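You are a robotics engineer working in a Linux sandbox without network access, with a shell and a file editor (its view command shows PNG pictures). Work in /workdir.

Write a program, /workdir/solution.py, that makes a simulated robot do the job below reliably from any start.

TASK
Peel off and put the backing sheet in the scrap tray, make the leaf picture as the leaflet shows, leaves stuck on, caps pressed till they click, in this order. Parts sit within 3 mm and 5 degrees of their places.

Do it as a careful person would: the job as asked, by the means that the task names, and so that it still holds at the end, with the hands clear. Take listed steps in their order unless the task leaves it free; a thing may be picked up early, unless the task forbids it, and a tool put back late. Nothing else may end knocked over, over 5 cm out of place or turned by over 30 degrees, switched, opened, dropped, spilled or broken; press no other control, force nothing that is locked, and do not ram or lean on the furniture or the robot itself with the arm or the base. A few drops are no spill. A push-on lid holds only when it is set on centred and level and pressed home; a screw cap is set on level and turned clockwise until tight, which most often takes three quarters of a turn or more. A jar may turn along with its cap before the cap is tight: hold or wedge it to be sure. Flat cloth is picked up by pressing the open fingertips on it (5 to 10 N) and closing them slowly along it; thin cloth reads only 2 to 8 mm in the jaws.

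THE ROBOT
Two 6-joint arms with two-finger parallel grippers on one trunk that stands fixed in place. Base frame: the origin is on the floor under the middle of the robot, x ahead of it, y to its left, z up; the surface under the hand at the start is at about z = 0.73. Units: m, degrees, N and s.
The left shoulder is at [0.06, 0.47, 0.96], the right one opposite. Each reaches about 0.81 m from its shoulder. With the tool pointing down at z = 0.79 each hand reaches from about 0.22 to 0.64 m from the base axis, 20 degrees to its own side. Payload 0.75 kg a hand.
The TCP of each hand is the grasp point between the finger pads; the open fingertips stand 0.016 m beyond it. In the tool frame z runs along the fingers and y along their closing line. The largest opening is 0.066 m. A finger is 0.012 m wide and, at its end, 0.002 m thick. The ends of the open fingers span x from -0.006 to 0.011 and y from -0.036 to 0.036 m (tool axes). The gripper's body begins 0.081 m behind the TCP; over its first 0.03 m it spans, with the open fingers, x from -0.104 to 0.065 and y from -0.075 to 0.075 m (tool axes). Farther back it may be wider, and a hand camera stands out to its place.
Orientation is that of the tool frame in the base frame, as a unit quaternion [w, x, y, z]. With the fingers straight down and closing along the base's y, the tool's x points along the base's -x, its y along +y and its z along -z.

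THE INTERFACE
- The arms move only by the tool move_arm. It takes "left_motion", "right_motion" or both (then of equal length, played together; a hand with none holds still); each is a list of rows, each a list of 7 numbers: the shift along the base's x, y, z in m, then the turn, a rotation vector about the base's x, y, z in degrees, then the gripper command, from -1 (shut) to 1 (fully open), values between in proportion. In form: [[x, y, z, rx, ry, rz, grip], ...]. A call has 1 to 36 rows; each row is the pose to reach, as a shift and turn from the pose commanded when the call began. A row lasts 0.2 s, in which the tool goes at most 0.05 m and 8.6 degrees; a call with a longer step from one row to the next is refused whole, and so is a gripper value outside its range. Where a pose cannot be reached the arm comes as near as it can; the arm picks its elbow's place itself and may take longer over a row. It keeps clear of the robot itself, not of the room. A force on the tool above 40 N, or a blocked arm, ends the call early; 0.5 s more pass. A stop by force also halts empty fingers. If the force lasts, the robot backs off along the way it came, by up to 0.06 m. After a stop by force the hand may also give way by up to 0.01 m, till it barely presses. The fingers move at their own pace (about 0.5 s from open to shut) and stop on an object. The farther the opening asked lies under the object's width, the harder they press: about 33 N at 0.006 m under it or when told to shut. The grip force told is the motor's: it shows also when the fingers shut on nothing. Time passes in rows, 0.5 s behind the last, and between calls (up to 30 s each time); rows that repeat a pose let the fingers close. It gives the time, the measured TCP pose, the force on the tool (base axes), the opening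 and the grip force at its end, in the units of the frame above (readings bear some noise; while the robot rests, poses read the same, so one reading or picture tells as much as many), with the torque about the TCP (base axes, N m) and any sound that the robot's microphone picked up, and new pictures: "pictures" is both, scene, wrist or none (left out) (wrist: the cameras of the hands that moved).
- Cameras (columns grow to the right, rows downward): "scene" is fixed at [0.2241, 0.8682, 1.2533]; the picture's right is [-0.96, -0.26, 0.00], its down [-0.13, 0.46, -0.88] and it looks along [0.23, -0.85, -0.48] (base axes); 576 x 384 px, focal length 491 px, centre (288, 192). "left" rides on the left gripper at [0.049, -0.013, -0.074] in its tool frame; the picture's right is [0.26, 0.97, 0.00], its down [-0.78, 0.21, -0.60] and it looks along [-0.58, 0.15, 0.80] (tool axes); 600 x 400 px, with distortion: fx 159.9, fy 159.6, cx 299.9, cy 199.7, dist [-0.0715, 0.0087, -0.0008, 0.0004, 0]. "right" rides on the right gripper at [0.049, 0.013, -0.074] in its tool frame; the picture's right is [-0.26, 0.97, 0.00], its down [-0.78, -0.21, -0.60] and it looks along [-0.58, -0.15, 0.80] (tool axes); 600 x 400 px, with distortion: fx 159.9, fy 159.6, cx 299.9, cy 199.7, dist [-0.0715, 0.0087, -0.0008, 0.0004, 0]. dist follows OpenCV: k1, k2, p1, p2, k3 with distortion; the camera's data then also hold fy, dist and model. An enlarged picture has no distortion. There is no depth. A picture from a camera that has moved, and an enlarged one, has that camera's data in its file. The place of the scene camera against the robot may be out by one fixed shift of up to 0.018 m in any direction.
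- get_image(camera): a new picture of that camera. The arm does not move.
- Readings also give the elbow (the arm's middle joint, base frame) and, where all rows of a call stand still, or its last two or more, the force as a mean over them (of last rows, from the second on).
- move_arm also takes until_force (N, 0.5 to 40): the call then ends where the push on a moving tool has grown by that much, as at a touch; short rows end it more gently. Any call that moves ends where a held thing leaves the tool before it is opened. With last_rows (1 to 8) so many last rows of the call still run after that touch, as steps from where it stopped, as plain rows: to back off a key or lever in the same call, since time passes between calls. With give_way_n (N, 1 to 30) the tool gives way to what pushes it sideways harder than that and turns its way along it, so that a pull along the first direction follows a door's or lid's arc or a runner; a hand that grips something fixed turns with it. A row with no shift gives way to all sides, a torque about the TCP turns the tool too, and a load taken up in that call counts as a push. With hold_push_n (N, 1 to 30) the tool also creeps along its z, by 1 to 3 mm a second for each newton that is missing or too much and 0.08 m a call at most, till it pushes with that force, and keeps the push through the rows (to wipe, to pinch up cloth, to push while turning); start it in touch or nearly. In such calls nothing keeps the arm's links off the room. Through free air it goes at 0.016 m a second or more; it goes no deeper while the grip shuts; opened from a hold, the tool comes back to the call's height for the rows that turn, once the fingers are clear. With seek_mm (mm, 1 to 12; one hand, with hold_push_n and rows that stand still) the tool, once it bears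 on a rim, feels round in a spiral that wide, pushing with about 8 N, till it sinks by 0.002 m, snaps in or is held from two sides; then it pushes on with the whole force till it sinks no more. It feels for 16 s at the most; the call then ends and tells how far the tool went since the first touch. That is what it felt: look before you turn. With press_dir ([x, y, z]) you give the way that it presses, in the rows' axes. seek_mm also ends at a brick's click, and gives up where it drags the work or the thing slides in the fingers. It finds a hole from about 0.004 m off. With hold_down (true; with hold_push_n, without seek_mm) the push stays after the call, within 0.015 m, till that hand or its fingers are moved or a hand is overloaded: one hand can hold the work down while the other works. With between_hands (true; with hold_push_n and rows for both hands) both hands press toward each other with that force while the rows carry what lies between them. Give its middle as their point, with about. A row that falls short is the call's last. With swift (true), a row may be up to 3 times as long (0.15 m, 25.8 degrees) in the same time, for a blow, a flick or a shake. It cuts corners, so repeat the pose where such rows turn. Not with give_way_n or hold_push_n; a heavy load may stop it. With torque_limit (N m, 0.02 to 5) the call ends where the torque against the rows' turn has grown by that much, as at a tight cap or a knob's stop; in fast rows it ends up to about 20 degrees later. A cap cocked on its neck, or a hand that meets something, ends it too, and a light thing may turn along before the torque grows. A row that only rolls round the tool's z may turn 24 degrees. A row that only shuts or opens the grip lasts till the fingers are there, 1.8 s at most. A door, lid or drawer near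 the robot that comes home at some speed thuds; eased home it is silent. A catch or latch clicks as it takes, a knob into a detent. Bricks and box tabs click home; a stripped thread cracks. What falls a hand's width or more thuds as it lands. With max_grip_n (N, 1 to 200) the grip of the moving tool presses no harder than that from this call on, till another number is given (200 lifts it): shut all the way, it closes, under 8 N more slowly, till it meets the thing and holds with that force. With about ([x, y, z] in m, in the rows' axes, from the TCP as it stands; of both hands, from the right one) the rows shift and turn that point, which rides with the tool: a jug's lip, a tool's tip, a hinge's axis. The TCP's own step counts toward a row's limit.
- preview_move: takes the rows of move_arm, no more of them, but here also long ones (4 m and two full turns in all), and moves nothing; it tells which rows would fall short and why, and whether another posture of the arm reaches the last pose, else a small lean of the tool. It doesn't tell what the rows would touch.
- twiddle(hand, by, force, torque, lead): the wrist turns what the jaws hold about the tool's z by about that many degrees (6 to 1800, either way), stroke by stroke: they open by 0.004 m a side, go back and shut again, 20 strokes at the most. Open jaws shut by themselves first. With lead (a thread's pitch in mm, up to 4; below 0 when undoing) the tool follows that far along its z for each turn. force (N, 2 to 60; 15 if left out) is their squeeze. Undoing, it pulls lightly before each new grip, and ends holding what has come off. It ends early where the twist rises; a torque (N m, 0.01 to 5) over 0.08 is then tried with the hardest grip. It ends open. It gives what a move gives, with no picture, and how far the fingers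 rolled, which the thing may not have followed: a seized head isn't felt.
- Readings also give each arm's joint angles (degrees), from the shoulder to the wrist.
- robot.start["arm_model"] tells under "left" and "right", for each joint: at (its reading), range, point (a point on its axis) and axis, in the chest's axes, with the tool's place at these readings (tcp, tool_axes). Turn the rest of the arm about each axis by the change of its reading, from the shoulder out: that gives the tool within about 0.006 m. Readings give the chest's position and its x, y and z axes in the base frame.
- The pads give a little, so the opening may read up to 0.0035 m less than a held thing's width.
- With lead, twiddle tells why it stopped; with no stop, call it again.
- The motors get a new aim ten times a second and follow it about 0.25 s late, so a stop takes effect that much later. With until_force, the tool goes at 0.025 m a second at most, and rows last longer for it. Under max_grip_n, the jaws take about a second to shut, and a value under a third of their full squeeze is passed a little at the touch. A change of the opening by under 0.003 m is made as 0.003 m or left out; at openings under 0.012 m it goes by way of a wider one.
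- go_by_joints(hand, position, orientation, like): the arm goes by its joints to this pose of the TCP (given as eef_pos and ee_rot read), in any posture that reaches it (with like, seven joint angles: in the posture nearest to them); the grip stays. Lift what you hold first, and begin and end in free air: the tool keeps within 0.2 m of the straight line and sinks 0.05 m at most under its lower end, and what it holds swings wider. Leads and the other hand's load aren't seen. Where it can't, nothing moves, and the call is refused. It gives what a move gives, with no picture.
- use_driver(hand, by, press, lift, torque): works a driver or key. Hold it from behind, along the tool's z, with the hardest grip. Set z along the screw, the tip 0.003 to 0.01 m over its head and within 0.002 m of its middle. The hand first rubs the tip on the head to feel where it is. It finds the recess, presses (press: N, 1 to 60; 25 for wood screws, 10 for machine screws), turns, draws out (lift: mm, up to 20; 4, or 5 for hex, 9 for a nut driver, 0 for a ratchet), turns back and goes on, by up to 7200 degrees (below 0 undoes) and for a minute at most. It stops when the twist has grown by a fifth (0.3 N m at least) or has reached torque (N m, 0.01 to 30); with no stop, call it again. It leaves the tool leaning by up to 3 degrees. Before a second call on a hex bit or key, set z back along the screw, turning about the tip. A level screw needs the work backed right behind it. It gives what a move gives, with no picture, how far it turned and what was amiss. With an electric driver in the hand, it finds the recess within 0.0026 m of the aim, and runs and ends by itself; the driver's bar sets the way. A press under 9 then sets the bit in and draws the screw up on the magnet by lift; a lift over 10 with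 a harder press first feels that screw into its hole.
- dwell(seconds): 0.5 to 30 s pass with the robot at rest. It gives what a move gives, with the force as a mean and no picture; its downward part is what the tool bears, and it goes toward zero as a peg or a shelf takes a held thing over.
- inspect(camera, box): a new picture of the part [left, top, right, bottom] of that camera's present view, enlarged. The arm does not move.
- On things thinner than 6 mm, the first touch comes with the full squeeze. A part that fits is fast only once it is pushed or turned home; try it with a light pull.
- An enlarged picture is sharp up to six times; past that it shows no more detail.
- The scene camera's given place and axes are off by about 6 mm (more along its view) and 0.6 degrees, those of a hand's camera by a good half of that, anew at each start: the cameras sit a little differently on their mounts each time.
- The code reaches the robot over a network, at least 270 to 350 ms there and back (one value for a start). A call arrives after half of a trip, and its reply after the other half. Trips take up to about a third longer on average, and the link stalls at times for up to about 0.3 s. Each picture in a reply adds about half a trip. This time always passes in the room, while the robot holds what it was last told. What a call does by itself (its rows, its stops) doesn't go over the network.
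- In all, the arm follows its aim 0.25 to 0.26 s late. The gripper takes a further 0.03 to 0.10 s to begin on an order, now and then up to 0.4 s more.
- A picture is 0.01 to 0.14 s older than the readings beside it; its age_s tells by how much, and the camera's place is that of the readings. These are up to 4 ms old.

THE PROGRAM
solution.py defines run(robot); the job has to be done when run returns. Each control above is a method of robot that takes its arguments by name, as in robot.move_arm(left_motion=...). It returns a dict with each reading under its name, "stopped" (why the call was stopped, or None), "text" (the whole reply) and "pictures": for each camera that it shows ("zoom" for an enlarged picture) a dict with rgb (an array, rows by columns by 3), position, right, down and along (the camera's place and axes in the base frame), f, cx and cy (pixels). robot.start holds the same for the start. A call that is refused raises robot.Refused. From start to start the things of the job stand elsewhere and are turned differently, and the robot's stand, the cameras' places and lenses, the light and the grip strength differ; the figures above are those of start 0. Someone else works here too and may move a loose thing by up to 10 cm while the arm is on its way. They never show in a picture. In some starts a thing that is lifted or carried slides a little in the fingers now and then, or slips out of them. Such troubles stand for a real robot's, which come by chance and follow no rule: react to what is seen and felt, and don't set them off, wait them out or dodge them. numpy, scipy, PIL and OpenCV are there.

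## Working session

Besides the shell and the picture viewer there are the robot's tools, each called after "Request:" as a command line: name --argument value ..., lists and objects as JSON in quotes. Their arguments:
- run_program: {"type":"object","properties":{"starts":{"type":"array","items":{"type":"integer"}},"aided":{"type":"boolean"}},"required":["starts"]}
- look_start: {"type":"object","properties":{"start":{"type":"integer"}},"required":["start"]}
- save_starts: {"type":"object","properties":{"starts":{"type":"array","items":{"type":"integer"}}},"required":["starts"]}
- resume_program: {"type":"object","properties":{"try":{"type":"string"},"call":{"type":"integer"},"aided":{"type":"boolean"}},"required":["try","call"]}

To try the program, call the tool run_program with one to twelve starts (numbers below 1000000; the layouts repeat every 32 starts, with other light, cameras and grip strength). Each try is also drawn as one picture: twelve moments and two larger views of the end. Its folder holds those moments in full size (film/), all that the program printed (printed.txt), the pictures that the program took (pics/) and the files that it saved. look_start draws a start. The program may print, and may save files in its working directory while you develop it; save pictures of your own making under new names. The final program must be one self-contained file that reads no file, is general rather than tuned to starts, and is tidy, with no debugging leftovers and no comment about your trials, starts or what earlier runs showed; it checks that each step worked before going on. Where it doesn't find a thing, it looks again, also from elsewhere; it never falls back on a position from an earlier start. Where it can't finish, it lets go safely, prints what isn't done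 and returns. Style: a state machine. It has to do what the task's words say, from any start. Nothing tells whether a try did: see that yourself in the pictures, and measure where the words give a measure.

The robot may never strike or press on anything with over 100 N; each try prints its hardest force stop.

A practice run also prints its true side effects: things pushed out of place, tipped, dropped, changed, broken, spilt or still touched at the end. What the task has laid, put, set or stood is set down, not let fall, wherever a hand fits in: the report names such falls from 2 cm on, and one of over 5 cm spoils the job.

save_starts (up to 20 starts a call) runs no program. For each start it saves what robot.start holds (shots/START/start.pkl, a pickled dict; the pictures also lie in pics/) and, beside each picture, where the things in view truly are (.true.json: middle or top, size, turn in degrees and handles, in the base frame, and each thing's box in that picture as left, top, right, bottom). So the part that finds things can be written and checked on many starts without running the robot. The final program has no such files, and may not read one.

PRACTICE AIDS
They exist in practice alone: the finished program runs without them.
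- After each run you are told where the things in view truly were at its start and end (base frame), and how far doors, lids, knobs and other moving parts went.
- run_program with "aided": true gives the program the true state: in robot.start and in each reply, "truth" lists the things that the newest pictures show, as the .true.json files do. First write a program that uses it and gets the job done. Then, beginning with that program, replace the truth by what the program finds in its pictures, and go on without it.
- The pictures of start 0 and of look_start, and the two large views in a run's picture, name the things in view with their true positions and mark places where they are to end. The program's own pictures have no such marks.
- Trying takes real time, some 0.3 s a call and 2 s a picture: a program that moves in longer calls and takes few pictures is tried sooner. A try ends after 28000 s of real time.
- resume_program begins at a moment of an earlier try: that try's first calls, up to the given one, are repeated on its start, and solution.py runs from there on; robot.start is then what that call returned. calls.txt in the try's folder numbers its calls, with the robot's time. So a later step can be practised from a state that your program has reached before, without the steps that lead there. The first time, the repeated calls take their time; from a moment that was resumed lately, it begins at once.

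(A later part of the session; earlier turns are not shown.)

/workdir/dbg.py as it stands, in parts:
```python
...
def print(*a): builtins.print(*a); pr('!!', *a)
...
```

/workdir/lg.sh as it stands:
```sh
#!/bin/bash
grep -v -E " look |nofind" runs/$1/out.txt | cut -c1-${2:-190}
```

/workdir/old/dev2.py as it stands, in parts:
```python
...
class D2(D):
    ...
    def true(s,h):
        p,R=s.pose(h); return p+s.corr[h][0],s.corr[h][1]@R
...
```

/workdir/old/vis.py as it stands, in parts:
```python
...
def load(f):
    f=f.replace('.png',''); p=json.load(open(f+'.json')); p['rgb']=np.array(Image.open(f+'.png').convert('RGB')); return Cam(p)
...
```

```bash
cd /workdir; cat src/d_parts.py
```

```text
# ---------------------------------------------------------------- the parts

TABLE_Z = 0.730
BOARD_Z = 0.739
MAT_Z = 0.740
TILTS = np.arange(-30, 43, 6) * DEG
CORNERS = np.array([(-1, 1, 0), (-1, -1, 0), (1, 1, 0), (1, -1, 0)], float)
PIN_AT = 0.083
WINDOW_HALF = 0.035
WINDOW_AT = 0.041

NARROW_LEAF = MM * np.array([
    (-21.4, -17.8), (-22.4, -14.5), (-23.7, -9.6), (-22.2, -7), (-21, -1.8), (-21.7, 0), (-25.8, 1.6), (-17.8, 5.4),
    (-18, 6.8), (-20, 7.1), (-27.8, 5.6), (-28, 6.6), (-25.2, 8.2), (-19.7, 9.4), (-14.8, 9), (-15, 17.6),
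    (-8.2, 19.2), (-0.4, 24), (4.8, 25), (5.6, 21.9), (6.4, 21.4), (12.6, 21.6), (19.2, 23), (18.2, 20),
    (23.8, 15.6), (28, 13.6), (23.5, 10.3), (22, 6.4), (14.8, 4.2), (14.1, 3.2), (19.7, -0.4), (22.2, -2.6),
    (22.3, -5.7), (24, -9.2), (23.8, -13.4), (12.2, -15), (4.9, -12), (4.3, -13.1), (3.4, -21.4), (1.9, -25),
    (-6.2, -22.4), (-8.8, -23.2), (-13.1, -14), (-17, -16.2), (-20, -18.2)])
BROAD_LEAF = MM * np.array([
    (10.2, -27.7), (2.4, -27), (-0.6, -27.8), (-2.9, -23.1), (-7.4, -19), (-8.2, -20), (-9.7, -26), (-13.2, -13.8),
    (-20.9, -15.2), (-24.4, -14.8), (-26, -13), (-19.6, -12.8), (-15, -11.2), (-19.4, -10.4), (-25, -8.5),
    (-24.8, -7.3), (-22, -6), (-21.6, -4), (-26.4, 3.2), (-25.8, 6.7), (-26.1, 12.5), (-23.7, 11.4), (-18.8, 10.6),
    (-15.8, 20.5), (-13.6, 20.1), (-5.4, 27.9), (-3.5, 23.8), (-0.8, 20.7), (-1.2, 12.3), (3.1, 16), (7.6, 19.5),
    (10.5, 17.8), (16.6, 18.5), (17.6, 14.3), (16.9, 11.6), (17.3, 7.7), (11, 0.8), (11.2, -0.6), (14.7, -0.3),
    (19.6, -1.2), (23, -4.8), (25.8, -5.4), (26.4, -6.8), (21.2, -12.6), (18.9, -14), (18.9, -15.4), (20.7, -17.8),
    (10.4, -18.4), (8.1, -19.5), (8.2, -21.6)])

# The leaflet's picture, in its order: colour, hue, outline, window of the frame, turn.
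DESIGN = (("red", 5 * DEG, NARROW_LEAF, (1, 1), 25 * DEG),
          ("green", 95 * DEG, BROAD_LEAF, (1, -1), -25 * DEG),
          ("orange", 32 * DEG, BROAD_LEAF[::-1] * [1, -1], (-1, 1), 40 * DEG),
          ("purple", 285 * DEG, NARROW_LEAF[::-1] * [1, -1], (-1, -1), -35 * DEG))


def polygon_edges(corners, step):
    """Edges along a clockwise polygon at z = 0."""
    corners = np.c_[corners, np.zeros(len(corners))]
    runs = np.roll(corners, -1, 0) - corners
    counts = (length(runs) / step).astype(int)
    return Edges.joined(Edges(start + times((np.arange(count) + 0.5) / count, run), unit(run), np.cross(UP, unit(run)))
                        for start, run, count in zip(corners, runs, counts) if count)


def square_edges(half, corner, centre=0 * UP, sense=1):
    """The sides of a square, short of its corners; a hole has the sense -1."""
    run = np.linspace(corner - half, half - corner, int((half - corner) / 0.002) + 1)
    return Edges.joined(Edges(centre + half * side + times(run, np.cross(UP, side)), np.cross(UP, side), sense * side)
                        for side in (AHEAD, LEFT, -AHEAD, -LEFT))


def ring_edges(radius, z, count):
    outward = along(np.arange(count) * 2 * np.pi / count)
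    return Edges(radius * outward + UP * z, np.cross(UP, outward), outward)


def turned_outline(profile, eye, step):
    """The outline of a convex turned body, whose profile holds radii and heights, as seen from the eye."""
    points = np.vstack([ring_edges(radius, z, 48).points for radius, z in profile])
    sight = unit(-eye)
    across = unit(np.cross(sight, [0.8, 0.6, 0.0]))
    flat = (points - eye) @ np.c_[across, np.cross(sight, across)] / ((points - eye) @ sight)[:, None]
    hull = points[cv2.convexHull(flat.astype(np.float32), returnPoints=False)[:, 0]]
    runs = np.roll(hull, -1, 0) - hull
    spans = length(np.cross(runs, sight))
    marks, ends = np.arange(step / 2, spans.sum(), step), np.cumsum(spans)
    piece = np.searchsorted(ends, marks)
    points = hull[piece] + times(1 - (ends[piece] - marks) / spans[piece], runs[piece])
    return Edges(points, unit(runs[piece]), unit(np.cross(runs[piece], sight)))


def crossing(points, eye, z):
    """Where the lines of sight through the points cross the level z."""
    drop = points[:, 2:] - eye[2]
    return (eye + (points - eye) * (z - eye[2]) / np.where(np.abs(drop) < 1e-6, -1e-6, drop))[:, :2]


def tilt_cost(tilts):
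    return 0.25 * np.abs(tilts) / TILTS[-1]


class Part(Body):
    """A flat thing. Its origin is the middle of its top; wall is how much of its sides shows.

    It is taken at one of its holds, tool poses in its own frame, with the fingers open by gap; slack is
    how far it may shift in them, and play how far on its base."""

    name, thick, wall, symmetry, least_match = "", 0.0, 0.0, np.pi / 2, 0.42
    holds, hold_costs, gap, slack, play = None, None, OPENING, spread_of(0.001, 2 * DEG), spread_of()

    def clearance(self, xy):
        """Distance of points, in its own frame, from its outline; below zero inside."""
        return np.abs(xy).max(-1) - self.half

    def distance(self, points):
        """How far the points lie beside it."""
        return self.clearance(((points - self.pose.p) @ self.pose.R)[..., :2])

    @property
    def top(self):
        return self.pose.p[2]

    def silhouette(self, eye):
        edges = self.outline
        facing = ((eye - edges.points) * edges.outward).sum(1) > 0
        points = edges.points - times(self.wall * facing, UP)
        clear = [self.clearance(crossing(points + 0.0007 * edges.outward, eye, -depth)) > 0
                 for depth in (0, self.wall / 2, self.wall)]
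        return Edges(points, edges.tangents, edges.outward)[np.all(clear, 0)]

    def covers(self, points, eye):
        points, eye = self.pose.inverse()(points), self.pose.inverse()(eye)
        return np.any([(points[:, 2] < z + 0.001) & (self.clearance(crossing(points, eye, z)) < 0.003)
                       for z in (0, -self.thick / 2, -self.thick)], 0) & (self.thick > 0)

    def surroundings(self, margin=0.005):
        """The corners of a level square round it."""
        return self.pose.p + CORNERS * (self.half + margin)

    def alike(self, pose):
        """The poses that look the same as this one."""
        return pose[..., None] @ Pose.flat(0 * UP, np.arange(0, 2 * np.pi - 1e-6, self.symmetry))

    def nearest_to(self, pose):
        """Its pose, turned to the look-alike that is nearest to the given one."""
        spin = (self.pose.inverse() @ pose).yaw
        return self.pose @ Pose.flat(0 * UP, spin - wrap(spin, self.symmetry))

    def guesses(self, view, centre, half):
        """Poses near the centre at which it seems to show."""
        return search(view, [self], np.r_[centre[:2], BOARD_Z + 0.003 + self.thick], half)

    def stances(self, guess):
        """The ways it may rest: axes, height of its origin over the floor, spread, and how unusual that is."""
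        return [(guess.R, self.thick, lying(0.003 + self.half / 30, 4 * DEG), 0.0),
                (guess.R, self.thick + 0.004, spread_of(0.004, (0.004 / self.half, 0.004 / self.half, 4 * DEG)), 0.12)]

    def evidence(self, view):
        """How much the view speaks for or against its present stance, apart from its outline."""
        return 0.0

    def gripped(self, hold):
        """Its pose in the tool frame, once the fingers have shut on it."""
        return hold


class Board(Part):
    """The work board; it lies at a fixed place round its mat."""

    place = Pose((-0.06, 0, BOARD_Z - MAT_Z))

    def clearance(self, xy):
        return (np.abs(xy) - [0.175, 0.36]).max(-1)


class Stands(Part):
    """The board's row of four low stands for the leaves."""

    place = Pose((-0.17, 0, 0.747 - MAT_Z))

    def clearance(self, xy):
        return np.hypot(xy[..., 0], np.abs(np.abs(xy[..., 1]) - 0.09) - 0.045) - 0.011


class Mat(Part):
    name, half = "mat", 0.105
    contrast = np.array([[0.9, 0.1, 0.0, 0.0]])

    def __init__(self):
        super().__init__(outline=square_edges(self.half, 0.003))


class Panel(Part):
    name, half, thick = "panel", 0.092, 0.006
    contrast = np.array([[0.4, 0.0, -1.0, 0.0]])

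    def __init__(self):
        super().__init__(outline=square_edges(self.half, 0.003))


class Sheet(Part):
    """The backing sheet; one corner stands up as a tab.

    Fingers with the first of the leans lie flat on the tab; with more, they prise the sheet off as they shut."""

    name, half, thick = "backing sheet", 0.077, 0.0003
    contrast = np.array([[-0.4, 0.0, -0.1, 0.0], [-0.9, 0.0, -0.1, 0.0], [0.0, 0.0, -1.0, 0.0]])
    tab, leans, gap = np.array([-0.056, -0.056, 0.011]), np.arange(-10, 41, 2.5) * DEG, 0.026

    def __init__(self):
        super().__init__(outline=square_edges(self.half, 0.008))
        axes = turn(times(self.leans, along(-np.pi / 4))) @ tool_axes(-np.pi / 4)
        self.holds, self.hold_costs = Pose(self.tab, axes) @ Pose(-FINGER_TIP), self.leans - self.leans[0]

    def silhouette(self, eye):
        return self.outline[:0] if self.base else self.outline

    def distance(self, points):
        return length((points - self.pose(self.tab))[..., :2]) - 0.025

    @property
    def top(self):
        return self.pose.p[2] + 0.03

    def gripped(self, hold):
        return self.holds[0].inverse()

    def bluer_beside(self, view):
        """Whether what shows past its near edge is bluer than itself, as the tray is and the panel isn't."""
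        strips = self.pose(lattice([-self.half - 0.008, -self.half + 0.017], np.arange(-0.03, 0.031, 0.005)))
        beside, own = np.median(view.sample(view.project(strips))[..., 3], axis=1)
        return beside > 1.2 * own


class Tray(Part):
    name, half, thick, depth, taper = "scrap tray", 0.1, 0.02, 0.016, 0.2
    contrast = np.array([[1.0, -0.8, 0.0, 0.0]])

    def __init__(self):
        super().__init__(outline=square_edges(self.half, 0.016))

    def silhouette(self, eye):
        edges = self.outline
        facing = ((eye - edges.points) * edges.outward).sum(1) > eye[2] * self.taper
        return Edges(edges.points - times(facing * self.thick, UP + self.taper * edges.outward),
                     edges.tangents, edges.outward)

    def stances(self, guess):
        return super().stances(guess)[:1]

    def distance(self, points):
        return np.abs(super().distance(points) + 0.003) - 0.003

    def contains(self, points):
        return super().distance(points) < 0

    def covers(self, points, eye):
        at_rim = crossing(self.pose.inverse()(points), self.pose.inverse()(eye), 0)
        return super().covers(points, eye) & ~(self.contains(points) & (self.clearance(at_rim) < -0.007))


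class Frame(Part):
    name, half, thick, wall = "frame", 0.092, 0.008, 0.008
    place, gap, slack, least_match = Pose(UP * thick), 0.022, spread_of(0.001, 1 * DEG), 0.56
    play = lying(0.001, 0.4 * DEG)

    def __init__(self):
        windows = [square_edges(WINDOW_HALF, 0.006, corner * WINDOW_AT, -1) for corner in CORNERS]
        super().__init__(outline=Edges.joined([square_edges(self.half, 0.003), *windows]))
        offsets, tilts = np.array([0.018, 0.024, 0.032, 0.045, 0.06])[:, None], TILTS[3:]
        self.holds = pads_at(times(offsets, -AHEAD) - UP * 0.003, 0, tilts, 0.0035).listed()
        self.hold_costs = (6 * (offsets - offsets[0]) + tilt_cost(tilts)).ravel()

    def silhouette(self, eye):
        edges = super().silhouette(eye)
        return edges[np.abs(edges.points).max(1) < PIN_AT] if self.base else edges

    def clearance(self, xy):
        return np.maximum(super().clearance(xy), WINDOW_HALF - np.abs(np.abs(xy) - WINDOW_AT).max(-1))

    def gripped(self, hold):
        square = turn(np.cross(hold.R[:, 1], LEFT)) @ hold.R
        return Pose(square @ hold.R.T @ hold.p * [1, 0, 1], square)


class Leaf(Part):
    half, thick, wall, symmetry, speck, cell = 0.03, 0.006, 0.003, 2 * np.pi, 0.004, 0.0002
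    contrast = np.array([[0.4, 0.4, 0.2, 0.0], [0.0, 0.0, 0.0, -0.7]])

    def __init__(self, colour, hue, polygon, window, yaw):
        super().__init__(outline=polygon_edges(polygon, 0.0018))
        self.name, self.hue, self.polygon = f"{colour} leaf", hue, polygon
        self.place = Pose.flat((*np.multiply(window, WINDOW_AT), self.thick), yaw)
        inside = cv2.fillPoly(np.zeros((400, 400), np.uint8), [np.round(polygon / self.cell + 200).astype(np.int32)], 1)
        self.distances = self.cell * (cv2.distanceTransform(1 - inside, cv2.DIST_L2, 5)
                                      - cv2.distanceTransform(inside, cv2.DIST_L2, 5))
        points, headings, costs = self._firm_lines()
        tilts = TILTS[2:]
        self.holds = pads_at(points[:, None, None], headings[:, None, None] + [[0], [np.pi]], tilts, 0.0029).listed()
        self.hold_costs = (costs[:, None, None] - costs.min() + tilt_cost([tilts, tilts])).ravel()

    def _firm_lines(self):
        """Closing lines between two opposite tips that stay firm when the fingers come a little off."""
        edges = polygon_edges(self.polygon, 0.0002)
        headings, offsets, band = np.arange(0, 180, 2) * DEG, np.arange(-18, 18.1, 0.5) * MM, 0.0047
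        slopes, middles = np.zeros((2, len(headings), len(offsets)))
        for row, axes in enumerate(turn(times(headings, UP))):
            points, outward = edges.points @ axes, edges.outward @ axes
            on_pad = np.abs(points[:, 0] - offsets[:, None]) < band
            touches = [np.where(on_pad, side * points[:, 1], -1).argmax(1) for side in (1, -1)]
            line = unit(points[touches[0]] - points[touches[1]])
            for touch, side in zip(touches, (1, -1)):
                at_rim = np.abs(points[touch, 0] - offsets) > band - 0.0003
                normal = np.where(at_rim[:, None], outward[touch], side * LEFT)
                slopes[row] = np.maximum(slopes[row], np.arccos(np.clip(side * (normal * line).sum(1), -1, 1)))
            middles[row] = (points[touches[0], 1] + points[touches[1], 1]) / 2
        costs = 0.3 * maximum_filter(slopes, (3, 9)) + 0.7 * uniform_filter(slopes, (5, 11)) + 8 * np.abs(offsets)
        rows, columns = np.transpose(peaks(-costs, (7, 15), -0.42, 12))
        points = np.c_[offsets[columns], middles[rows, columns], np.full(len(rows), -0.0015)]
        return Pose.flat(0 * UP, headings[rows])(points), headings[rows], costs[rows, columns]

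    def guesses(self, view, centre, half):
        return [guess for guess in super().guesses(view, centre, half) if not self._other_colour(view, guess)]

    def _other_colour(self, view, guess):
        _, colours, seen = view.from_above(guess.p, 0.014, 0.001)
        tint = (colours[..., :3] * seen[..., None]).sum((0, 1)) @ along(np.arange(3) * 120 * DEG)
        hues = np.array([row[1] for row in DESIGN])
        clear = length(tint) > 0.07 * (colours[..., :3] * seen[..., None]).sum()
        return clear and abs(wrap(bearing(tint) - self.hue)) > np.abs(wrap(bearing(tint) - hues)).min() + 12 * DEG

    def clearance(self, xy):
        cells = np.round(xy / self.cell + 200)
        inner = np.clip(cells, 0, 399).astype(int)
        return self.distances[inner[..., 1], inner[..., 0]] + self.cell * length(cells - inner)


class Hole(Body):
    """The hole in the open end of a cap; its wall is darker than its rim."""

    half, radius = 0.02, 0.00295
    contrast = np.array([[0.2, 0.8, 0.0, 0.0]])

    def __init__(self, pose):
        super().__init__(pose, spread_of(0.0005), ring_edges(self.radius, 0, 24))


class Cap(Part):
    """Its origin is its middle, and its z points to its closed end."""

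    name, half, thick, symmetry, least_match = "cap", 0.0075, 0.006, 10 * DEG, 0.3
    holds, hold_costs, gap = pads_at(0 * UP, 0, TILTS, 0.004), tilt_cost(TILTS), 0.028
    slack = spread_of((0.0003, 0.0001, 0.0003), (0, 1.5 * DEG, 0))
    contrast = np.array([[0.0, 0.0, 0.0, 1.0], [0.0, -0.3, 0.0, 0.0]])
    profile = MM * np.array([(7.37, -5.9), (7.37, 3.9), (4.4, 5.9)])

    def distance(self, points):
        return length((points - self.pose.p)[..., :2]) - self.half - 0.002 * np.sin(self.pose.lean)

    @property
    def top(self):
        return self.pose.p[2] + self.thick

    def silhouette(self, eye):
        return turned_outline(self.profile, eye, 0.001)

    def evidence(self, view):
        hole = Hole(self.pose @ Pose(-UP * self.thick))
        if unit(hole.pose.inverse()(view.pose.p))[2] > -0.25:
            return 0.0
        fit_edges([view], [hole], tries=4)
        return 0.7 * (hole.match - 0.45) * min(hole.in_sight / 12, 1)

    def covers(self, points, eye):
        return length(np.cross(unit(points - eye), self.pose.p - eye)) < 0.009

    def guesses(self, view, centre, half):
        """Brass is the least blue thing on the table."""
        points, colours, seen = view.from_above(np.r_[centre[:2], BOARD_Z + 0.003], half + 0.02, 0.001)
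        blueness = cv2.morphologyEx(gaussian_filter(colours[..., 3], 0.8), cv2.MORPH_OPEN, disc(3))
        depth = seen * (1 - blueness / np.maximum(cv2.morphologyEx(blueness * seen, cv2.MORPH_CLOSE, disc(15)), 1))
        shape = gaussian_filter(np.clip(depth / 0.14 - 0.5, 0, 1), 5.5)
        likely = (gaussian_filter(depth, 4.0) > 0.17) & (np.abs(points - centre)[..., :2].max(-1) < half)
        return [Pose(points[index]) for index in peaks(shape, 15, 0.3, 200) if likely[index]][:12]

    def stances(self, guess):
        def leaning(lean, count):
            return turn(times(np.arange(count) * 2 * np.pi / count, UP)) @ turn(LEFT * lean)

        return ([(np.eye(3), self.thick, lying(0.002, 0), 0.0), (turn(LEFT * np.pi), self.thick, lying(0.002, 0), 0.03)]
                + [(axes, self.half, lying(0.002, 18 * DEG), 0.08) for axes in leaning(np.pi / 2, 8)]
                + [(axes, 0.009, spread_of(0.002, (0.15, 0.15, 0)), 0.13) for axes in leaning(35 * DEG, 6)])

    def gripped(self, hold):
        return Pose(hold.p * [1, 0, 1], turn(np.cross(hold.R[:, 2], unit(hold.R[:, 2] * [1, 0, 1]))) @ hold.R)


class Pin(Part):
    """A corner pin of the panel; its origin is the middle of its top."""

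    name, half, height, symmetry = "pin", 0.0023, 0.015, 10 * DEG
    holds, hold_costs, gap = pads_at(-0.007 * UP, 0, TILTS, 0.004), tilt_cost(TILTS), 0.016
    contrast = Cap.contrast[:1]
    profile = MM * np.array([(2.3, -7.0), (2.3, -1.0), (1.3, 0.0)])

    def __init__(self, corner):
        super().__init__()
        self.place = Pose(corner * PIN_AT + UP * self.height)
        self.seat = Pose(UP * (Frame.thick + Cap.thick - self.height))

    def silhouette(self, eye):
        edges = turned_outline(self.profile, eye, 0.0005)
        return edges[edges.points[:, 2] > -0.004]
```

```bash
cd /workdir; ls runs/042_start34 | head; ls shots/2 shots/2/pics; python - <<'E'
import json,glob
for f in sorted(glob.glob('shots/2/pics/*scene*.true.json')):
    d=json.load(open(f))
    print(json.dumps(d)[:3000])
E
./lg.sh 042_start34 200 | grep -v -E "nudge|start \[" | head -50
```

```text
calls.txt
film
film.png
out.txt
pics
printed.txt
solution.py
state_0040.pkl
state_0082.pkl
state_0147.pkl
shots/2:
pics
start.pkl

shots/2/pics:
000_left.json
000_left.png
000_left.true.json
000_right.json
000_right.png
000_right.true.json
000_scene.json
000_scene.png
000_scene.true.json
{"time_s": 0.0, "things": [{"name": "backing sheet", "centre": [0.56, 0.072, 0.761], "size": [0.154, 0.154, 0.03], "yaw": -90.0, "tilt": 0, "foot_top_z": [0.746, 0.776], "box": [226, 196, 331, 240]}, {"name": "scrap tray", "top": [0.56, -0.173, 0.743], "size": [0.194, 0.194], "yaw": -90.0}, {"name": "inked leaf", "centre": [0.39, 0.117, 0.75], "size": [0.05, 0.056, 0.006], "yaw": -102.0, "tilt": 0, "foot_top_z": [0.747, 0.753], "box": [173, 220, 203, 234]}, {"name": "inked leaf", "centre": [0.39, 0.207, 0.75], "size": [0.056, 0.053, 0.006], "yaw": -75.0, "tilt": 0, "foot_top_z": [0.747, 0.753], "box": [157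, 203, 185, 216]}, {"name": "inked leaf", "centre": [0.39, -0.063, 0.75], "size": [0.056, 0.053, 0.006], "yaw": -82.0, "tilt": 0, "foot_top_z": [0.747, 0.753], "box": [212, 263, 245, 283]}, {"name": "inked leaf", "centre": [0.39, 0.027, 0.75], "size": [0.05, 0.056, 0.006], "yaw": -110.0, "tilt": 0, "foot_top_z": [0.747, 0.753], "box": [192, 241, 224, 256]}, {"name": "window frame", "centre": [0.56, 0.322, 0.743], "size": [0.184, 0.184, 0.008], "yaw": -88.0, "tilt": 0, "foot_top_z": [0.739, 0.747], "box": [172, 157, 277, 202]}, {"name": "corner cap", "centre": [0.363, 0.292, 0.745], "size": [0.015, 0.015, 0.012], "yaw": -104.0, "tilt": 0, "foot_top_z": [0.739, 0.751], "box": [142, 196, 150, 204]}, {"name": "corner cap", "centre": [0.373, 0.41, 0.745], "size": [0.015, 0.015, 0.012], "yaw": 92.0, "tilt": 0, "foot_top_z": [0.739, 0.751], "box": [130, 177, 137, 184]}, {"name": "corner cap", "centre": [0.377, -0.257, 0.745], "size": [0.015, 0.015, 0.012], "yaw": 76.0, "tilt": 0, "foot_top_z": [0.739, 0.751], "box": [280, 343, 291, 357]}, {"name": "corner cap", "centre": [0.473, -0.299, 0.736], "size": [0.015, 0.015, 0.012], "yaw": -132.0, "tilt": 0, "foot_top_z": [0.73, 0.742], "box": [355, 342, 366, 355]}, {"name": "picture work board", "centre": [0.5, 0.072, 0.738], "size": [0.72, 0.35, 0.017], "yaw": -90.0, "tilt": 0, "foot_top_z": [0.73, 0.747], "box": [111, 156, 457, 384]}, {"name": "foil panel", "centre": [0.56, 0.072, 0.751], "size": [0.184, 0.184, 0.021], "yaw": -90.0, "tilt": 0, "foot_top_z": [0.74, 0.761], "box": [216, 188, 343, 254]}, {"name": "scrap tray", "centre": [0.56, -0.173, 0.749], "size": [0.2, 0.2, 0.02], "yaw": -90.0, "tilt": 0, "foot_top_z": [0.739, 0.759], "box": [273, 233, 442, 334]}, {"name": "leaf pane", "centre": [0.496, 0.558, 0.739], "size": [0.064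, 0.036, 0.019], "yaw": 0.0, "tilt": 0, "foot_top_z": [0.73, 0.749], "box": [151, 150, 175, 160]}]}
SURVEY c0 tNone 
    calib 0.98 0
    find scrap tray 0.96/85 [  -2. -244.   19.] y0 l0 0.4s
    find orange leaf 0.70/106 [-170. -135.   13.] y8 l0 3.7s
    find purple leaf 0.77/97 [-170.  -45.   13.] y-20 l0 2.6s
    find cap 0.87/51 [-183. -329.    5.] y-0 l0 3.0s
    calib 0.86 7
    find frame 0.70/287 [ -0. 249.   7.] y2 l0 0.9s
    find red leaf 0.71/95 [-169.   45.   13.] y-12 l0 6.0s
    find green leaf 0.65/106 [-169.  135.   13.] y15 l0 6.3s
    find cap 0.90/53 [-197.  220.    5.] y-0 l0 5.1s
    find cap 0.89/52 [-187.  338.    5.] y-0 l0 4.8s
PEEL c40 t61.1 
  REACH_FOR c40 t61.1 backing sheet right cost 0.85 tilt -0>-0 head -45>-45 to [-0.  0.  6.] y0 l0
    picked gap 0.0 [ -0.   19.  -54.7 -42.5   0.   -0. ]
    find scrap tray 0.97/122 [  -1. -245.   19.] y-0 l0 0.2s
    find backing sheet 0.85/131 [  -1. -249.    3.] y-0 l0 0.7s
LAY_LEAF c82 t128.1 
  REACH_FOR c82 t128.1 pin left cost 0.00 tilt 0>0 head -39>-39 to [-116.  110.   21.] y-39 l0
      before fingers 0 believed [ 29.8 -29.5   0.    0.    0.    0. ] hand [472.9 160.8 766. ] 
      after fingers [-0.2 -0.3  0.2  0.1  0.1  0.1] 0.0041 
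      before fingers 0.016 believed [-1.1 -2.3  0.   0.   0.  -0.4] hand [441.5 188.8 766.8] 
      after fingers [-0.5  0.3  0.2  0.   0.1  0. ] 0.0163 
  SLID [-1.8 -1.7  0.   0.   0.  -0.3] 
  REACH_FOR c101 t158.3 red leaf left cost 0.20 tilt 18>18 head -55>-18 to [ 6. 67. 12.] y25 l0
    find red leaf 0.72/96 [-170.   45.   13.] y-12 l0 0.5s
    picked gap 0.0564 [ 0.7 -0.5 -0.3  0.1  0.2 -0.2]
    placed red leaf 0.59 [-1.6  0.7 -0. ]
     press 12 [ 0.5  0.   1.5  0.  -0.3 -0.1] [-1.2, -0.5, 21.1]
    placed red leaf 0.57 [-1.6  0.7 -0.1]
LAY_LEAF c147 t219.2 
  REACH_FOR c147 t219.2 green leaf left cost 0.61 tilt 24>24 head 14>-27 to [  7. -16.  12.] y-25 l0
    find green leaf 0.72/101 [-170.  135.   13.] y15 l0 0.8s
    picked gap 0.0524 [-0.6 -1.9  0.2  0.3  0.2 -0.1]
      SLOW settle
    placed green leaf 0.44 [-0.3  1.3 -0.2]
     press 12 [ 0.3  0.1  1.3  0.1  0.2 -0.1] [0.0, -1.1, 17.3]
    placed green leaf 0.47 [-0.2  1.4 -0.1]
LAY_LEAF c199 t289.4 
  REACH_FOR c199 t289.4 orange leaf left cost 0.24 tilt 24>24 head -50>-18 to [-75.  66.  12.] y40 l0
    find orange leaf 0.67/104 [-170. -136.   13.] y8 l0 1.0s
    picked gap 0.0544 [ 1.3  1.4 -0.  -0.2  0.4  0.1]
    placed orange leaf 0.10 [ 0.  -0.  -0.5]
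     press 12 [ 1.1 -0.2  1.4 -0.  -0.3 -0. ] [-4.1, 2.3, 20.5]
    placed orange leaf 0.11 [-0.  -0.  -0.6]
LAY_LEAF c250 t357.8 
  REACH_FOR c250 t357.8 purple leaf left cost 0.15 tilt 18>18 head -20>-35 to [-75. -16.  12.] y-35 l0
    find purple leaf 0.80/95 [-169.  -46.   13.] y-20 l0 0.5s
    picked gap 0.0486 [ 1.8  1.1  0.  -0.4  0.7 -0.1]
    placed purple leaf 0.31 [-0.9  0.3 -0.3]
```

```bash
cd /workdir; cat dbg.py; cat vv.py; cat lg.sh
```

```text
# ======== dev helpers
import pickle, time, traceback, builtins
np.set_printoptions(precision=1, suppress=True, linewidth=220)
G = dict(job=None, n=0, calls=0, truth={})
def pr(*a): builtins.print(*a, file=open('out.txt', 'a'))
def print(*a): builtins.print(*a); pr('!!', *a)
def tw(x): return np.r_[x[:3] * 1e3, x[3:] / DEG]
def things(r):
    T = r.get('truth') or []; return T.get('things', T) if isinstance(T, dict) else T
_call0 = Link.call
def _call1(self, control, **a):
    r = _call0(self, control, **a); G['calls'] += 1; G['t'] = r.get('time_s', G.get('t'))
    extra = [l[:200] for l in r['text'].split('\n') if l.startswith(('heard', 'stopped')) or 'out of reach' in l]
    if extra: pr('   REPLY', G['calls'], G['t'], extra)
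    if things(r): G['truth'] = things(r)
    return r
Link.call = _call1
def keep(view, bodies):
    G['n'] += 1
    d = dict(rgb=cv2.imencode('.jpg', view.colour[..., :3].astype(np.uint8), [1, 97, cv2.IMWRITE_JPEG_SAMPLING_FACTOR, cv2.IMWRITE_JPEG_SAMPLING_FACTOR_444])[1], focal=view.focal, centre=view.centre, dist=view.dist, p=view.pose.p, R=view.pose.R, hidden=cv2.imencode('.png', view.hidden)[1].ravel(),
             bodies=[(b.name, b.pose.p, b.pose.R, b.base is not None) for b in bodies])
    pickle.dump((G['n'] - 1, d, [b.edges_in(view, bodies).points.astype(np.float32) for b in bodies]), open('views.pkl', 'ab'))
    return G['n'] - 1
_look0 = Scene.look
def _look1(self, hand, *a):
    p0 = hand.pose; views = _look0(self, hand, *a); B = self.known + ([hand.held] if hand.held else [])
    if hand.held: hand.held.pose = hand.pose @ hand.hold
    for v in views: n = keep(v, B)
    pr('      look', n, hand.side[0], tw(hand.pose - p0), ' '.join('%s%.2f/%d' % (b.name[:3], b.match, b.in_sight) for b in B if b.in_sight > 25 or b is hand.held or b.name == 'pin' and b.in_sight), ('H%s' % tw(hand.hold - G['hold'])) if hand.held and 'hold' in G else '')
    return views
Scene.look = _look1
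def rel(S, pose): p = S.mat.pose.inverse() @ pose; return '%s y%.0f l%.0f' % ((p.p * 1e3).round(), p.yaw / DEG, p.lean / DEG)
_find0 = Scene.find
def _find1(self, hand, part, *a):
    t0 = time.time(); ok = _find0(self, hand, part, *a)
    pr('    find' if ok else '      nofind', part.name, ('%.2f/%d %s' % (part.match, part.in_sight, rel(self, part.pose))) if ok else '', '%.1fs' % (time.time() - t0))
    return ok
Scene.find = _find1
_fit0 = fit_edges
def fit_edges(views, bodies, *a, **k):
    r = _fit0(views, bodies, *a, **k)
    if bodies and type(bodies[0]) is Body: pr('    calib %.2f' % bodies[0].match, keep(views[0], []))
    return r
def logged(cls, name, fmt=lambda *a: ''):
    f0 = getattr(cls, name)
    def f1(self, *a, **k):
        pr(('' if cls is Job else '  ') + name.upper(), 'c%d' % G['calls'], 't%s' % G.get('t'), fmt(self, *a)); return f0(self, *a, **k)
    setattr(cls, name, f1)
for n in ('survey', 'peel', 'lay_leaf', 'lay_frame', 'press_cap', 'centre_panel', 'check'): logged(Job, n)
def wfmt(w, part, way):
    t = way.start @ way.tool; g = (way.goal or way.start) @ way.tool
    return '%s %s cost %.2f tilt %.0f>%.0f head %.0f>%.0f to %s' % (part.name, way.hand.side, way.cost, tilt_of(t) / DEG, tilt_of(g) / DEG, heading_of(t) / DEG, heading_of(g) / DEG, rel(w.scene, way.goal or way.start))
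logged(Worker, 'reach_for', wfmt); logged(Worker, 'back_off')
_slide0 = Worker.drag
def _slide1(self, handle, goal, **k):
    G['dragging'] = goal
    try: _slide0(self, handle, goal, **k)
    finally: G['dragging'] = G['loud'] = None
    pr('  SLID', tw(self.scene.panel.pose - goal), now('foil'))
_open0 = Hand.open_to
def _open1(self, gap):
    S = G['job'].scene; d = G.get('dragging') and (gap == 0 or self.opening == 0); p0 = self.pose
    if d: pr('      before fingers', gap, 'believed', tw(S.panel.pose - G['dragging']), 'hand', p0.p * 1e3, now('foil'))
    _open0(self, gap)
    if d: pr('      after fingers', tw(self.pose - p0), self.gap, now('foil'))
Hand.open_to = _open1
Worker.drag = _slide1
_pick0 = Worker.pick
def _pick1(self, part, way):
    _pick0(self, part, way); G['hold'] = self.hand.hold; pr('    picked gap', self.hand.gap, tw(self.hand.hold - way.tool.inverse()))
Worker.pick = _pick1
_sink0 = Worker._sink
def _sink1(self, goal, *a):
    h = self.hand; m0 = -h.miss(goal, h.hold.p); c = G['calls']; ok = _sink0(self, goal, *a); pr('    sink', G['calls'] - c, tw(m0), tw(-h.miss(goal, h.hold.p))); return ok
Worker._sink = _sink1
_press0 = Hand.press
def _press1(self, goal, point, force):
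    r = _press0(self, goal, point, force); pr('     press', force, tw(-self.miss(goal, point)), self.reading('contact_force')); return r
Hand.press = _press1
def now(*names):
    if not things(G['robot'].start): return ''
    r = G['job'].worker.link.call('get_image', camera='scene')
    return ' '.join('%s%s/%.0f/%d' % (t['name'][:4], (np.array(t['centre']) * 1e3), t['yaw'] + 90, t['tilt']) for t in things(r) if 'centre' in t and any(n in t['name'] for n in names))
_mis0 = Job.misplacement
def _mis1(self, part):
    m = _mis0(self, part); place = self.scene.panel.pose @ part.place; pr('    placed', part.name, '%.2f' % m, tw(part.nearest_to(place) - place)[[0, 1, 5]]); return m
Job.misplacement = _mis1
_nudge0 = Hand.nudge
def _nudge1(self, goal, point, weights, trust=0.35):
    j0, s0 = self.joints, self.sag; r = _nudge0(self, goal, point, weights, trust)
    line = '        nudge miss %s want %s got %s sag %s F %s' % (tw(self.miss(goal, point)), np.round((self.aim - s0 - j0) / DEG * 10), np.round((self.joints - j0) / DEG * 10), np.round(self.sag / DEG * 10), self.reading('contact_force'))
    G.setdefault('nudges', []).append(line)
    if G.get('loud'): pr(line)
    return r
Hand.nudge = _nudge1
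_settle0 = Hand.settle
def _settle1(self, goal, point=FINGER_TIP, *a, **k):
    G['nudges'] = ['        start %s joints %s' % (tw(self.miss(goal, point)), self.joints / DEG)]
    try: return _settle0(self, goal, point, *a, **k)
    finally:
        if len(G['nudges']) > 12: pr('      SLOW settle\n' + '\n'.join(G['nudges']))
Hand.settle = _settle1
class Saver(pickle.Pickler):
    def persistent_id(self, o):
        if o is G['robot']: return 'ROBOT'
        if isinstance(o, type) and globals().get(o.__name__) is o and o.__module__ == Job.__module__: return o.__name__
        if isinstance(o, State): return 'State.' + o.name
        if isinstance(o, np.ndarray) and o.size > 200000: return 'NONE'
class Loader(pickle.Unpickler):
    def persistent_load(self, name): return G['robot'] if name == 'ROBOT' else None if name == 'NONE' else eval(name)
def saving(name):
    f0 = getattr(Job, name)
    def f1(self):
        import gzip
        with gzip.open('state_%04d.pkl' % G['calls'], 'wb', 1) as f: Saver(f).dump(self)
        return f0(self)
    setattr(Job, name, f1)
for n in ('peel', 'lay_leaf', 'lay_frame', 'press_cap', 'centre_panel'): saving(n)
def run(robot):
    G['robot'] = robot; t0 = time.time()
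    if globals().get('RESUME'):
        import gzip
        job = Loader(gzip.open('/workdir/runs/%s/state_%04d.pkl' % RESUME)).load(); G['calls'] = RESUME[1]
        pr('resumed', job.worker.link.readings['time_s'], robot.start['time_s']); job.worker.link.readings.update(robot.start)
    else: job = Job(robot)
    G['job'] = job
    try: job.run()
    except Exception: pr(traceback.format_exc())
    pr('END t', G.get('t'), 'calls', G['calls'], 'real %.0f' % (time.time() - t0), 'cpu %.0f' % time.process_time())
import sys
from lab import *
run=sorted(glob.glob('runs/'+sys.argv[1]))[0]; R=records(run)
idx=eval('np.r_[%s]'%sys.argv[2])
sheet([drawn(loadview(R[i]),'h' in sys.argv[3:],'n' not in sys.argv[3:]) for i in idx if i<len(R)],3 if len(idx) not in (2,4) else 2,scale=.75 if len(idx)>6 else 1)
#!/bin/bash
grep -v -E " look |nofind" runs/$1/out.txt | cut -c1-${2:-190}
```

```bash
cd /workdir; head -32 runs/042_start34/out.txt | cut -c1-170; grep -n -B14 -A3 "find cap 0.59/53" runs/042_start34/out.txt | cut -c1-170; cat lab.py; cat c8.py
```

```text
SURVEY c0 tNone 
    calib 0.98 0
      look 2 r [ 1.9  2.6  3.4 -0.5  0.4 -0. ] mat0.92/239 pan0.91/206 
    find scrap tray 0.96/85 [  -2. -244.   19.] y0 l0 0.4s
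      nofind frame  0.6s
      look 4 r [-0.7 -1.2  0.  -0.3 -0.1 -0. ] mat0.89/181 pan0.73/156 scr0.80/124 
      nofind frame  0.3s
      nofind red leaf  1.0s
      nofind green leaf  1.1s
    find orange leaf 0.70/106 [-170. -135.   13.] y8 l0 3.7s
    find purple leaf 0.77/97 [-170.  -45.   13.] y-20 l0 2.6s
      nofind cap  0.0s
      look 6 r [-0.5 -0.3 -0.   0.1 -0.4  0.3] scr0.82/136 ora0.49/118 pur0.52/96 
      nofind frame  0.7s
      nofind red leaf  2.0s
      nofind green leaf  3.0s
    find cap 0.87/51 [-183. -329.    5.] y-0 l0 3.0s
      nofind cap  1.9s
    calib 0.86 7
      look 9 l [ 1.1  8.1  2.   2.7 -2.4 -3.3] mat0.84/285 pan0.86/248 scr0.73/79 ora0.44/58 pur0.55/52 
      look 11 l [ 1.  -1.5  0.3 -0.  -0.1 -0.6] mat0.93/147 pan0.73/138 scr0.44/30 ora0.27/29 pur0.48/71 
    find frame 0.70/287 [ -0. 249.   7.] y2 l0 0.9s
    find red leaf 0.71/95 [-169.   45.   13.] y-12 l0 6.0s
    find green leaf 0.65/106 [-169.  135.   13.] y15 l0 6.3s
      nofind cap  0.1s
      look 13 l [-3.5 -0.2  0.6  0.7 -0.3  0. ] mat0.94/61 pan0.97/41 ora0.58/50 pur0.55/45 fra0.73/276 red0.50/47 gre0.46/113 
    find cap 0.90/53 [-197.  220.    5.] y-0 l0 5.1s
    find cap 0.89/52 [-187.  338.    5.] y-0 l0 4.8s
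      nofind cap  2.7s
PEEL c40 t61.1 
  REACH_FOR c40 t61.1 backing sheet right cost 0.85 tilt -0>-0 head -45>-45 to [-0.  0.  6.] y0 l0
      look 15 r [-0.5 -0.  -0.9 -0.   0.2 -0.1] mat0.93/152 pan0.79/200 scr0.80/59 ora0.60/58 pur0.52/51 fra0.61/59 
397-      look 301 l [ 0.9 -0.2 -0.2 -0.1 -0.1  0.2] mat0.76/54 red0.31/56 gre0.38/61 ora0.76/45 pur0.55/120 fra0.89/80 scr0.47/40 cap0.05/51 
398-      nofind cap  1.9s
399-!! Setback: the cap isn't where it was
400-  BACK_OFF c909 t1344.5 
401-PRESS_CAP c910 t1349.7 
402-      look 303 l [-0.4 -0.4  0.4  0.   0.  -0.1] mat0.93/86 red0.46/120 gre0.44/112 ora0.62/159 pur0.59/144 fra0.90/169 scr0.48/28 
403-      nofind cap  0.0s
404-      look 305 l [-0.2 -0.2  0.4 -0.2  0.1 -0.1] mat0.89/112 red0.35/101 gre0.31/72 ora0.54/140 pur0.44/114 fra0.81/155 
405-      nofind cap  1.5s
406-      look 307 l [0.3 0.5 0.4 0.1 0.1 0. ] mat0.95/122 gre0.47/94 ora0.40/124 pur0.45/146 fra0.87/119 
407-      nofind cap  0.0s
408-      look 309 l [-0.8 -0.8  0.  -0.1 -0.1  0.1] mat0.87/135 bac0.72/62 ora0.27/68 pur0.32/107 fra0.68/113 scr0.66/126 
409-      nofind cap  0.0s
410-      look 311 r [ 0.2  0.4  0.2  0.1 -0.1  0.2] mat0.91/26 bac0.58/125 scr0.73/129 
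411:    find cap 0.59/53 [ -91. -370.   -3.] y168 l90 1.1s
412-  REACH_FOR c929 t1381.0 cap right cost 17.75 tilt 12>-30 head -11>-60 to [-138. -297.    9.] y120 l48
413-!! Setback: no hand can take the cap where it should go
414-  BACK_OFF c929 t1381.0 
import glob,pickle,json,time
for _f in sorted(glob.glob('/workdir/src/[a-y]_*.py')): exec(compile(open(_f).read(),_f,'exec'))
from PIL import Image
np.set_printoptions(precision=2,suppress=True,linewidth=200)
COL=[(255,0,255),(0,255,0),(255,255,0),(0,255,255),(255,0,0)]*9
def dots(im,view,pts):
    for p,col in zip(pts,COL):
        uv=view.project(p)
        for u in uv[view.shows(uv)]: cv2.circle(im,(int(u[0]*8+.5),int(u[1]*8+.5)),6,col,-1,cv2.LINE_AA,3)
    return im
def rgb(v): return np.ascontiguousarray(v.colour[...,:3].astype(np.uint8))
def show(view,bodies=()): return dots(rgb(view),view,[b.edges_in(view,bodies).points for b in bodies])
def sheet(ims,cols=3,out='/tmp/m.png',scale=1):
    ims=[cv2.resize(i,None,fx=scale,fy=scale,interpolation=cv2.INTER_AREA) if scale!=1 else i for i in ims]
    h=max(i.shape[0] for i in ims); w=max(i.shape[1] for i in ims); M=np.zeros((h*-(-len(ims)//cols),w*cols,3),np.uint8)
    for k,i in enumerate(ims): M[k//cols*h:,k%cols*w:][:i.shape[0],:i.shape[1]]=i
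    Image.fromarray(M).save(out)
def tw(x): return np.r_[x[:3]*1e3,x[3:]/DEG]
def loadview(rec):
    tag,d,pts=rec
    im=d['rgb'] if d['rgb'].ndim==3 else cv2.imdecode(d['rgb'],1)
    v=View(dict(rgb=im,f=1,cx=0,cy=0,right=[1,0,0],down=[0,1,0],along=[0,0,1],position=[0,0,0]))
    v.focal,v.centre,v.dist=d['focal'],d['centre'],d['dist']; v.pose=Pose(d['p'],d['R'])
    h=d['hidden']; v.hidden=cv2.imdecode(h,0) if h[1]==80 else np.unpackbits(h)[:v.size.prod()].reshape(v.size[::-1]); v.tag=tag; v.pts=pts; v.d=d; return v
def records(run):
    out=[]; f=open(run+'/views.pkl','rb')
    while True:
        try: r=pickle.load(f)
        except EOFError: return out
        out+= r if isinstance(r,list) else [r]
def drawn(v,hid=False,dot=True):
    im=rgb(v)
    if hid: cv2.drawContours(im,cv2.findContours(v.hidden,cv2.RETR_LIST,cv2.CHAIN_APPROX_SIMPLE)[0],-1,(0,120,255))
    if dot: dots(im,v,v.pts)
    cv2.putText(im,str(v.tag),(4,14),0,.5,(0,0,0),3); cv2.putText(im,str(v.tag),(4,14),0,.5,(255,255,255),1)
    return im
def scene_of(v):
    S=Scene(); z=spread_of(); pools={}
    for b in [S.mat,S.panel,S.sheet,S.tray,S.frame]+S.leaves+S.pins+S.caps: pools.setdefault(b.name,[]).append(b)
    for name,p,R,based in v.d['bodies']:
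        b=pools[name].pop(0); S.note(b,Pose(p,R),z,S.panel if based else None)
    for p in (S.board,S.stands): p.put(S.mat.pose@p.place,z)
    return S
import sys,re
from lab import *
import multiprocessing as mp
def work(run):
    R=records(run); out=[]
    L=open(run+'/out.txt').read().split('\n')
    idx=[]
    for a,b in zip(L,L[1:]):
        m=re.match(r'\s+look (\d+)',a)
        if m and ('find cap' in b or 'picked gap 0.01' in b and 'cap' in a): idx.append(int(m.group(1)))
    if len(idx)>30: idx=idx[:30]
    for i in idx:
        v=loadview(R[i]); S=scene_of(v); nxt=scene_of(loadview(R[min(i+1,len(R)-1)]))
        c=[c for c in S.caps+nxt.caps if c.local is not None and c.base is None and (c in S.known or c in nxt.known)]
        if not c: continue
        cap=min(c,key=lambda c: length(v.project(c.pose.p)-v.size/2)); p=cap.pose
        px=0.0075*v.focal[0]/length(p.p-v.pose.p)
        if px<25 or not v.shows(v.project(p.p)): continue
        for o in S.caps:
            if o in S.known and length(o.pose.p-p.p)<.003: S.forget(o)
        cap=Cap(); res=[]
        for axes,h,sp,odd in cap.stances(p):
            for pt in S._rests(v.pose.p,p.p,h):
                s=S._fit_stance(cap,v,Pose(pt,axes),sp,odd); res.append((s,cap.match,cap.evidence(v),cap.pose.R[:,2],cap.pose.lean/DEG))
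        res.sort(key=lambda r:-r[0]); b=res[0]; o=[r for r in res if r[3]@b[3]<.9][0]
        out.append('%s %3d px%3d was l%3.0f -> l%3.0f b%4.0f s%.2f m%.2f e%5.2f | l%3.0f s%.2f m%.2f e%5.2f %s'%(run[5:],i,px,p.lean/DEG,b[4],bearing(b[3])/DEG,*b[:3],o[4],*o[:3],'' if b[3]@p.R[:,2]>.9 else 'CHANGED'))
    return out
with mp.Pool(2) as P:
    for o in P.map(work,['runs/'+r for r in sys.argv[1:]]): print('\n'.join(o))
```

View /workdir/shots/2/pics/000_scene.png

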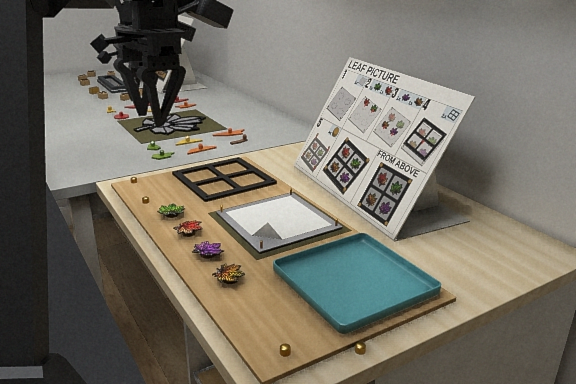

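```bash
cd /workdir; python vv.py 042_start34 5,6,310,311 h
```

```text
(no output)
```

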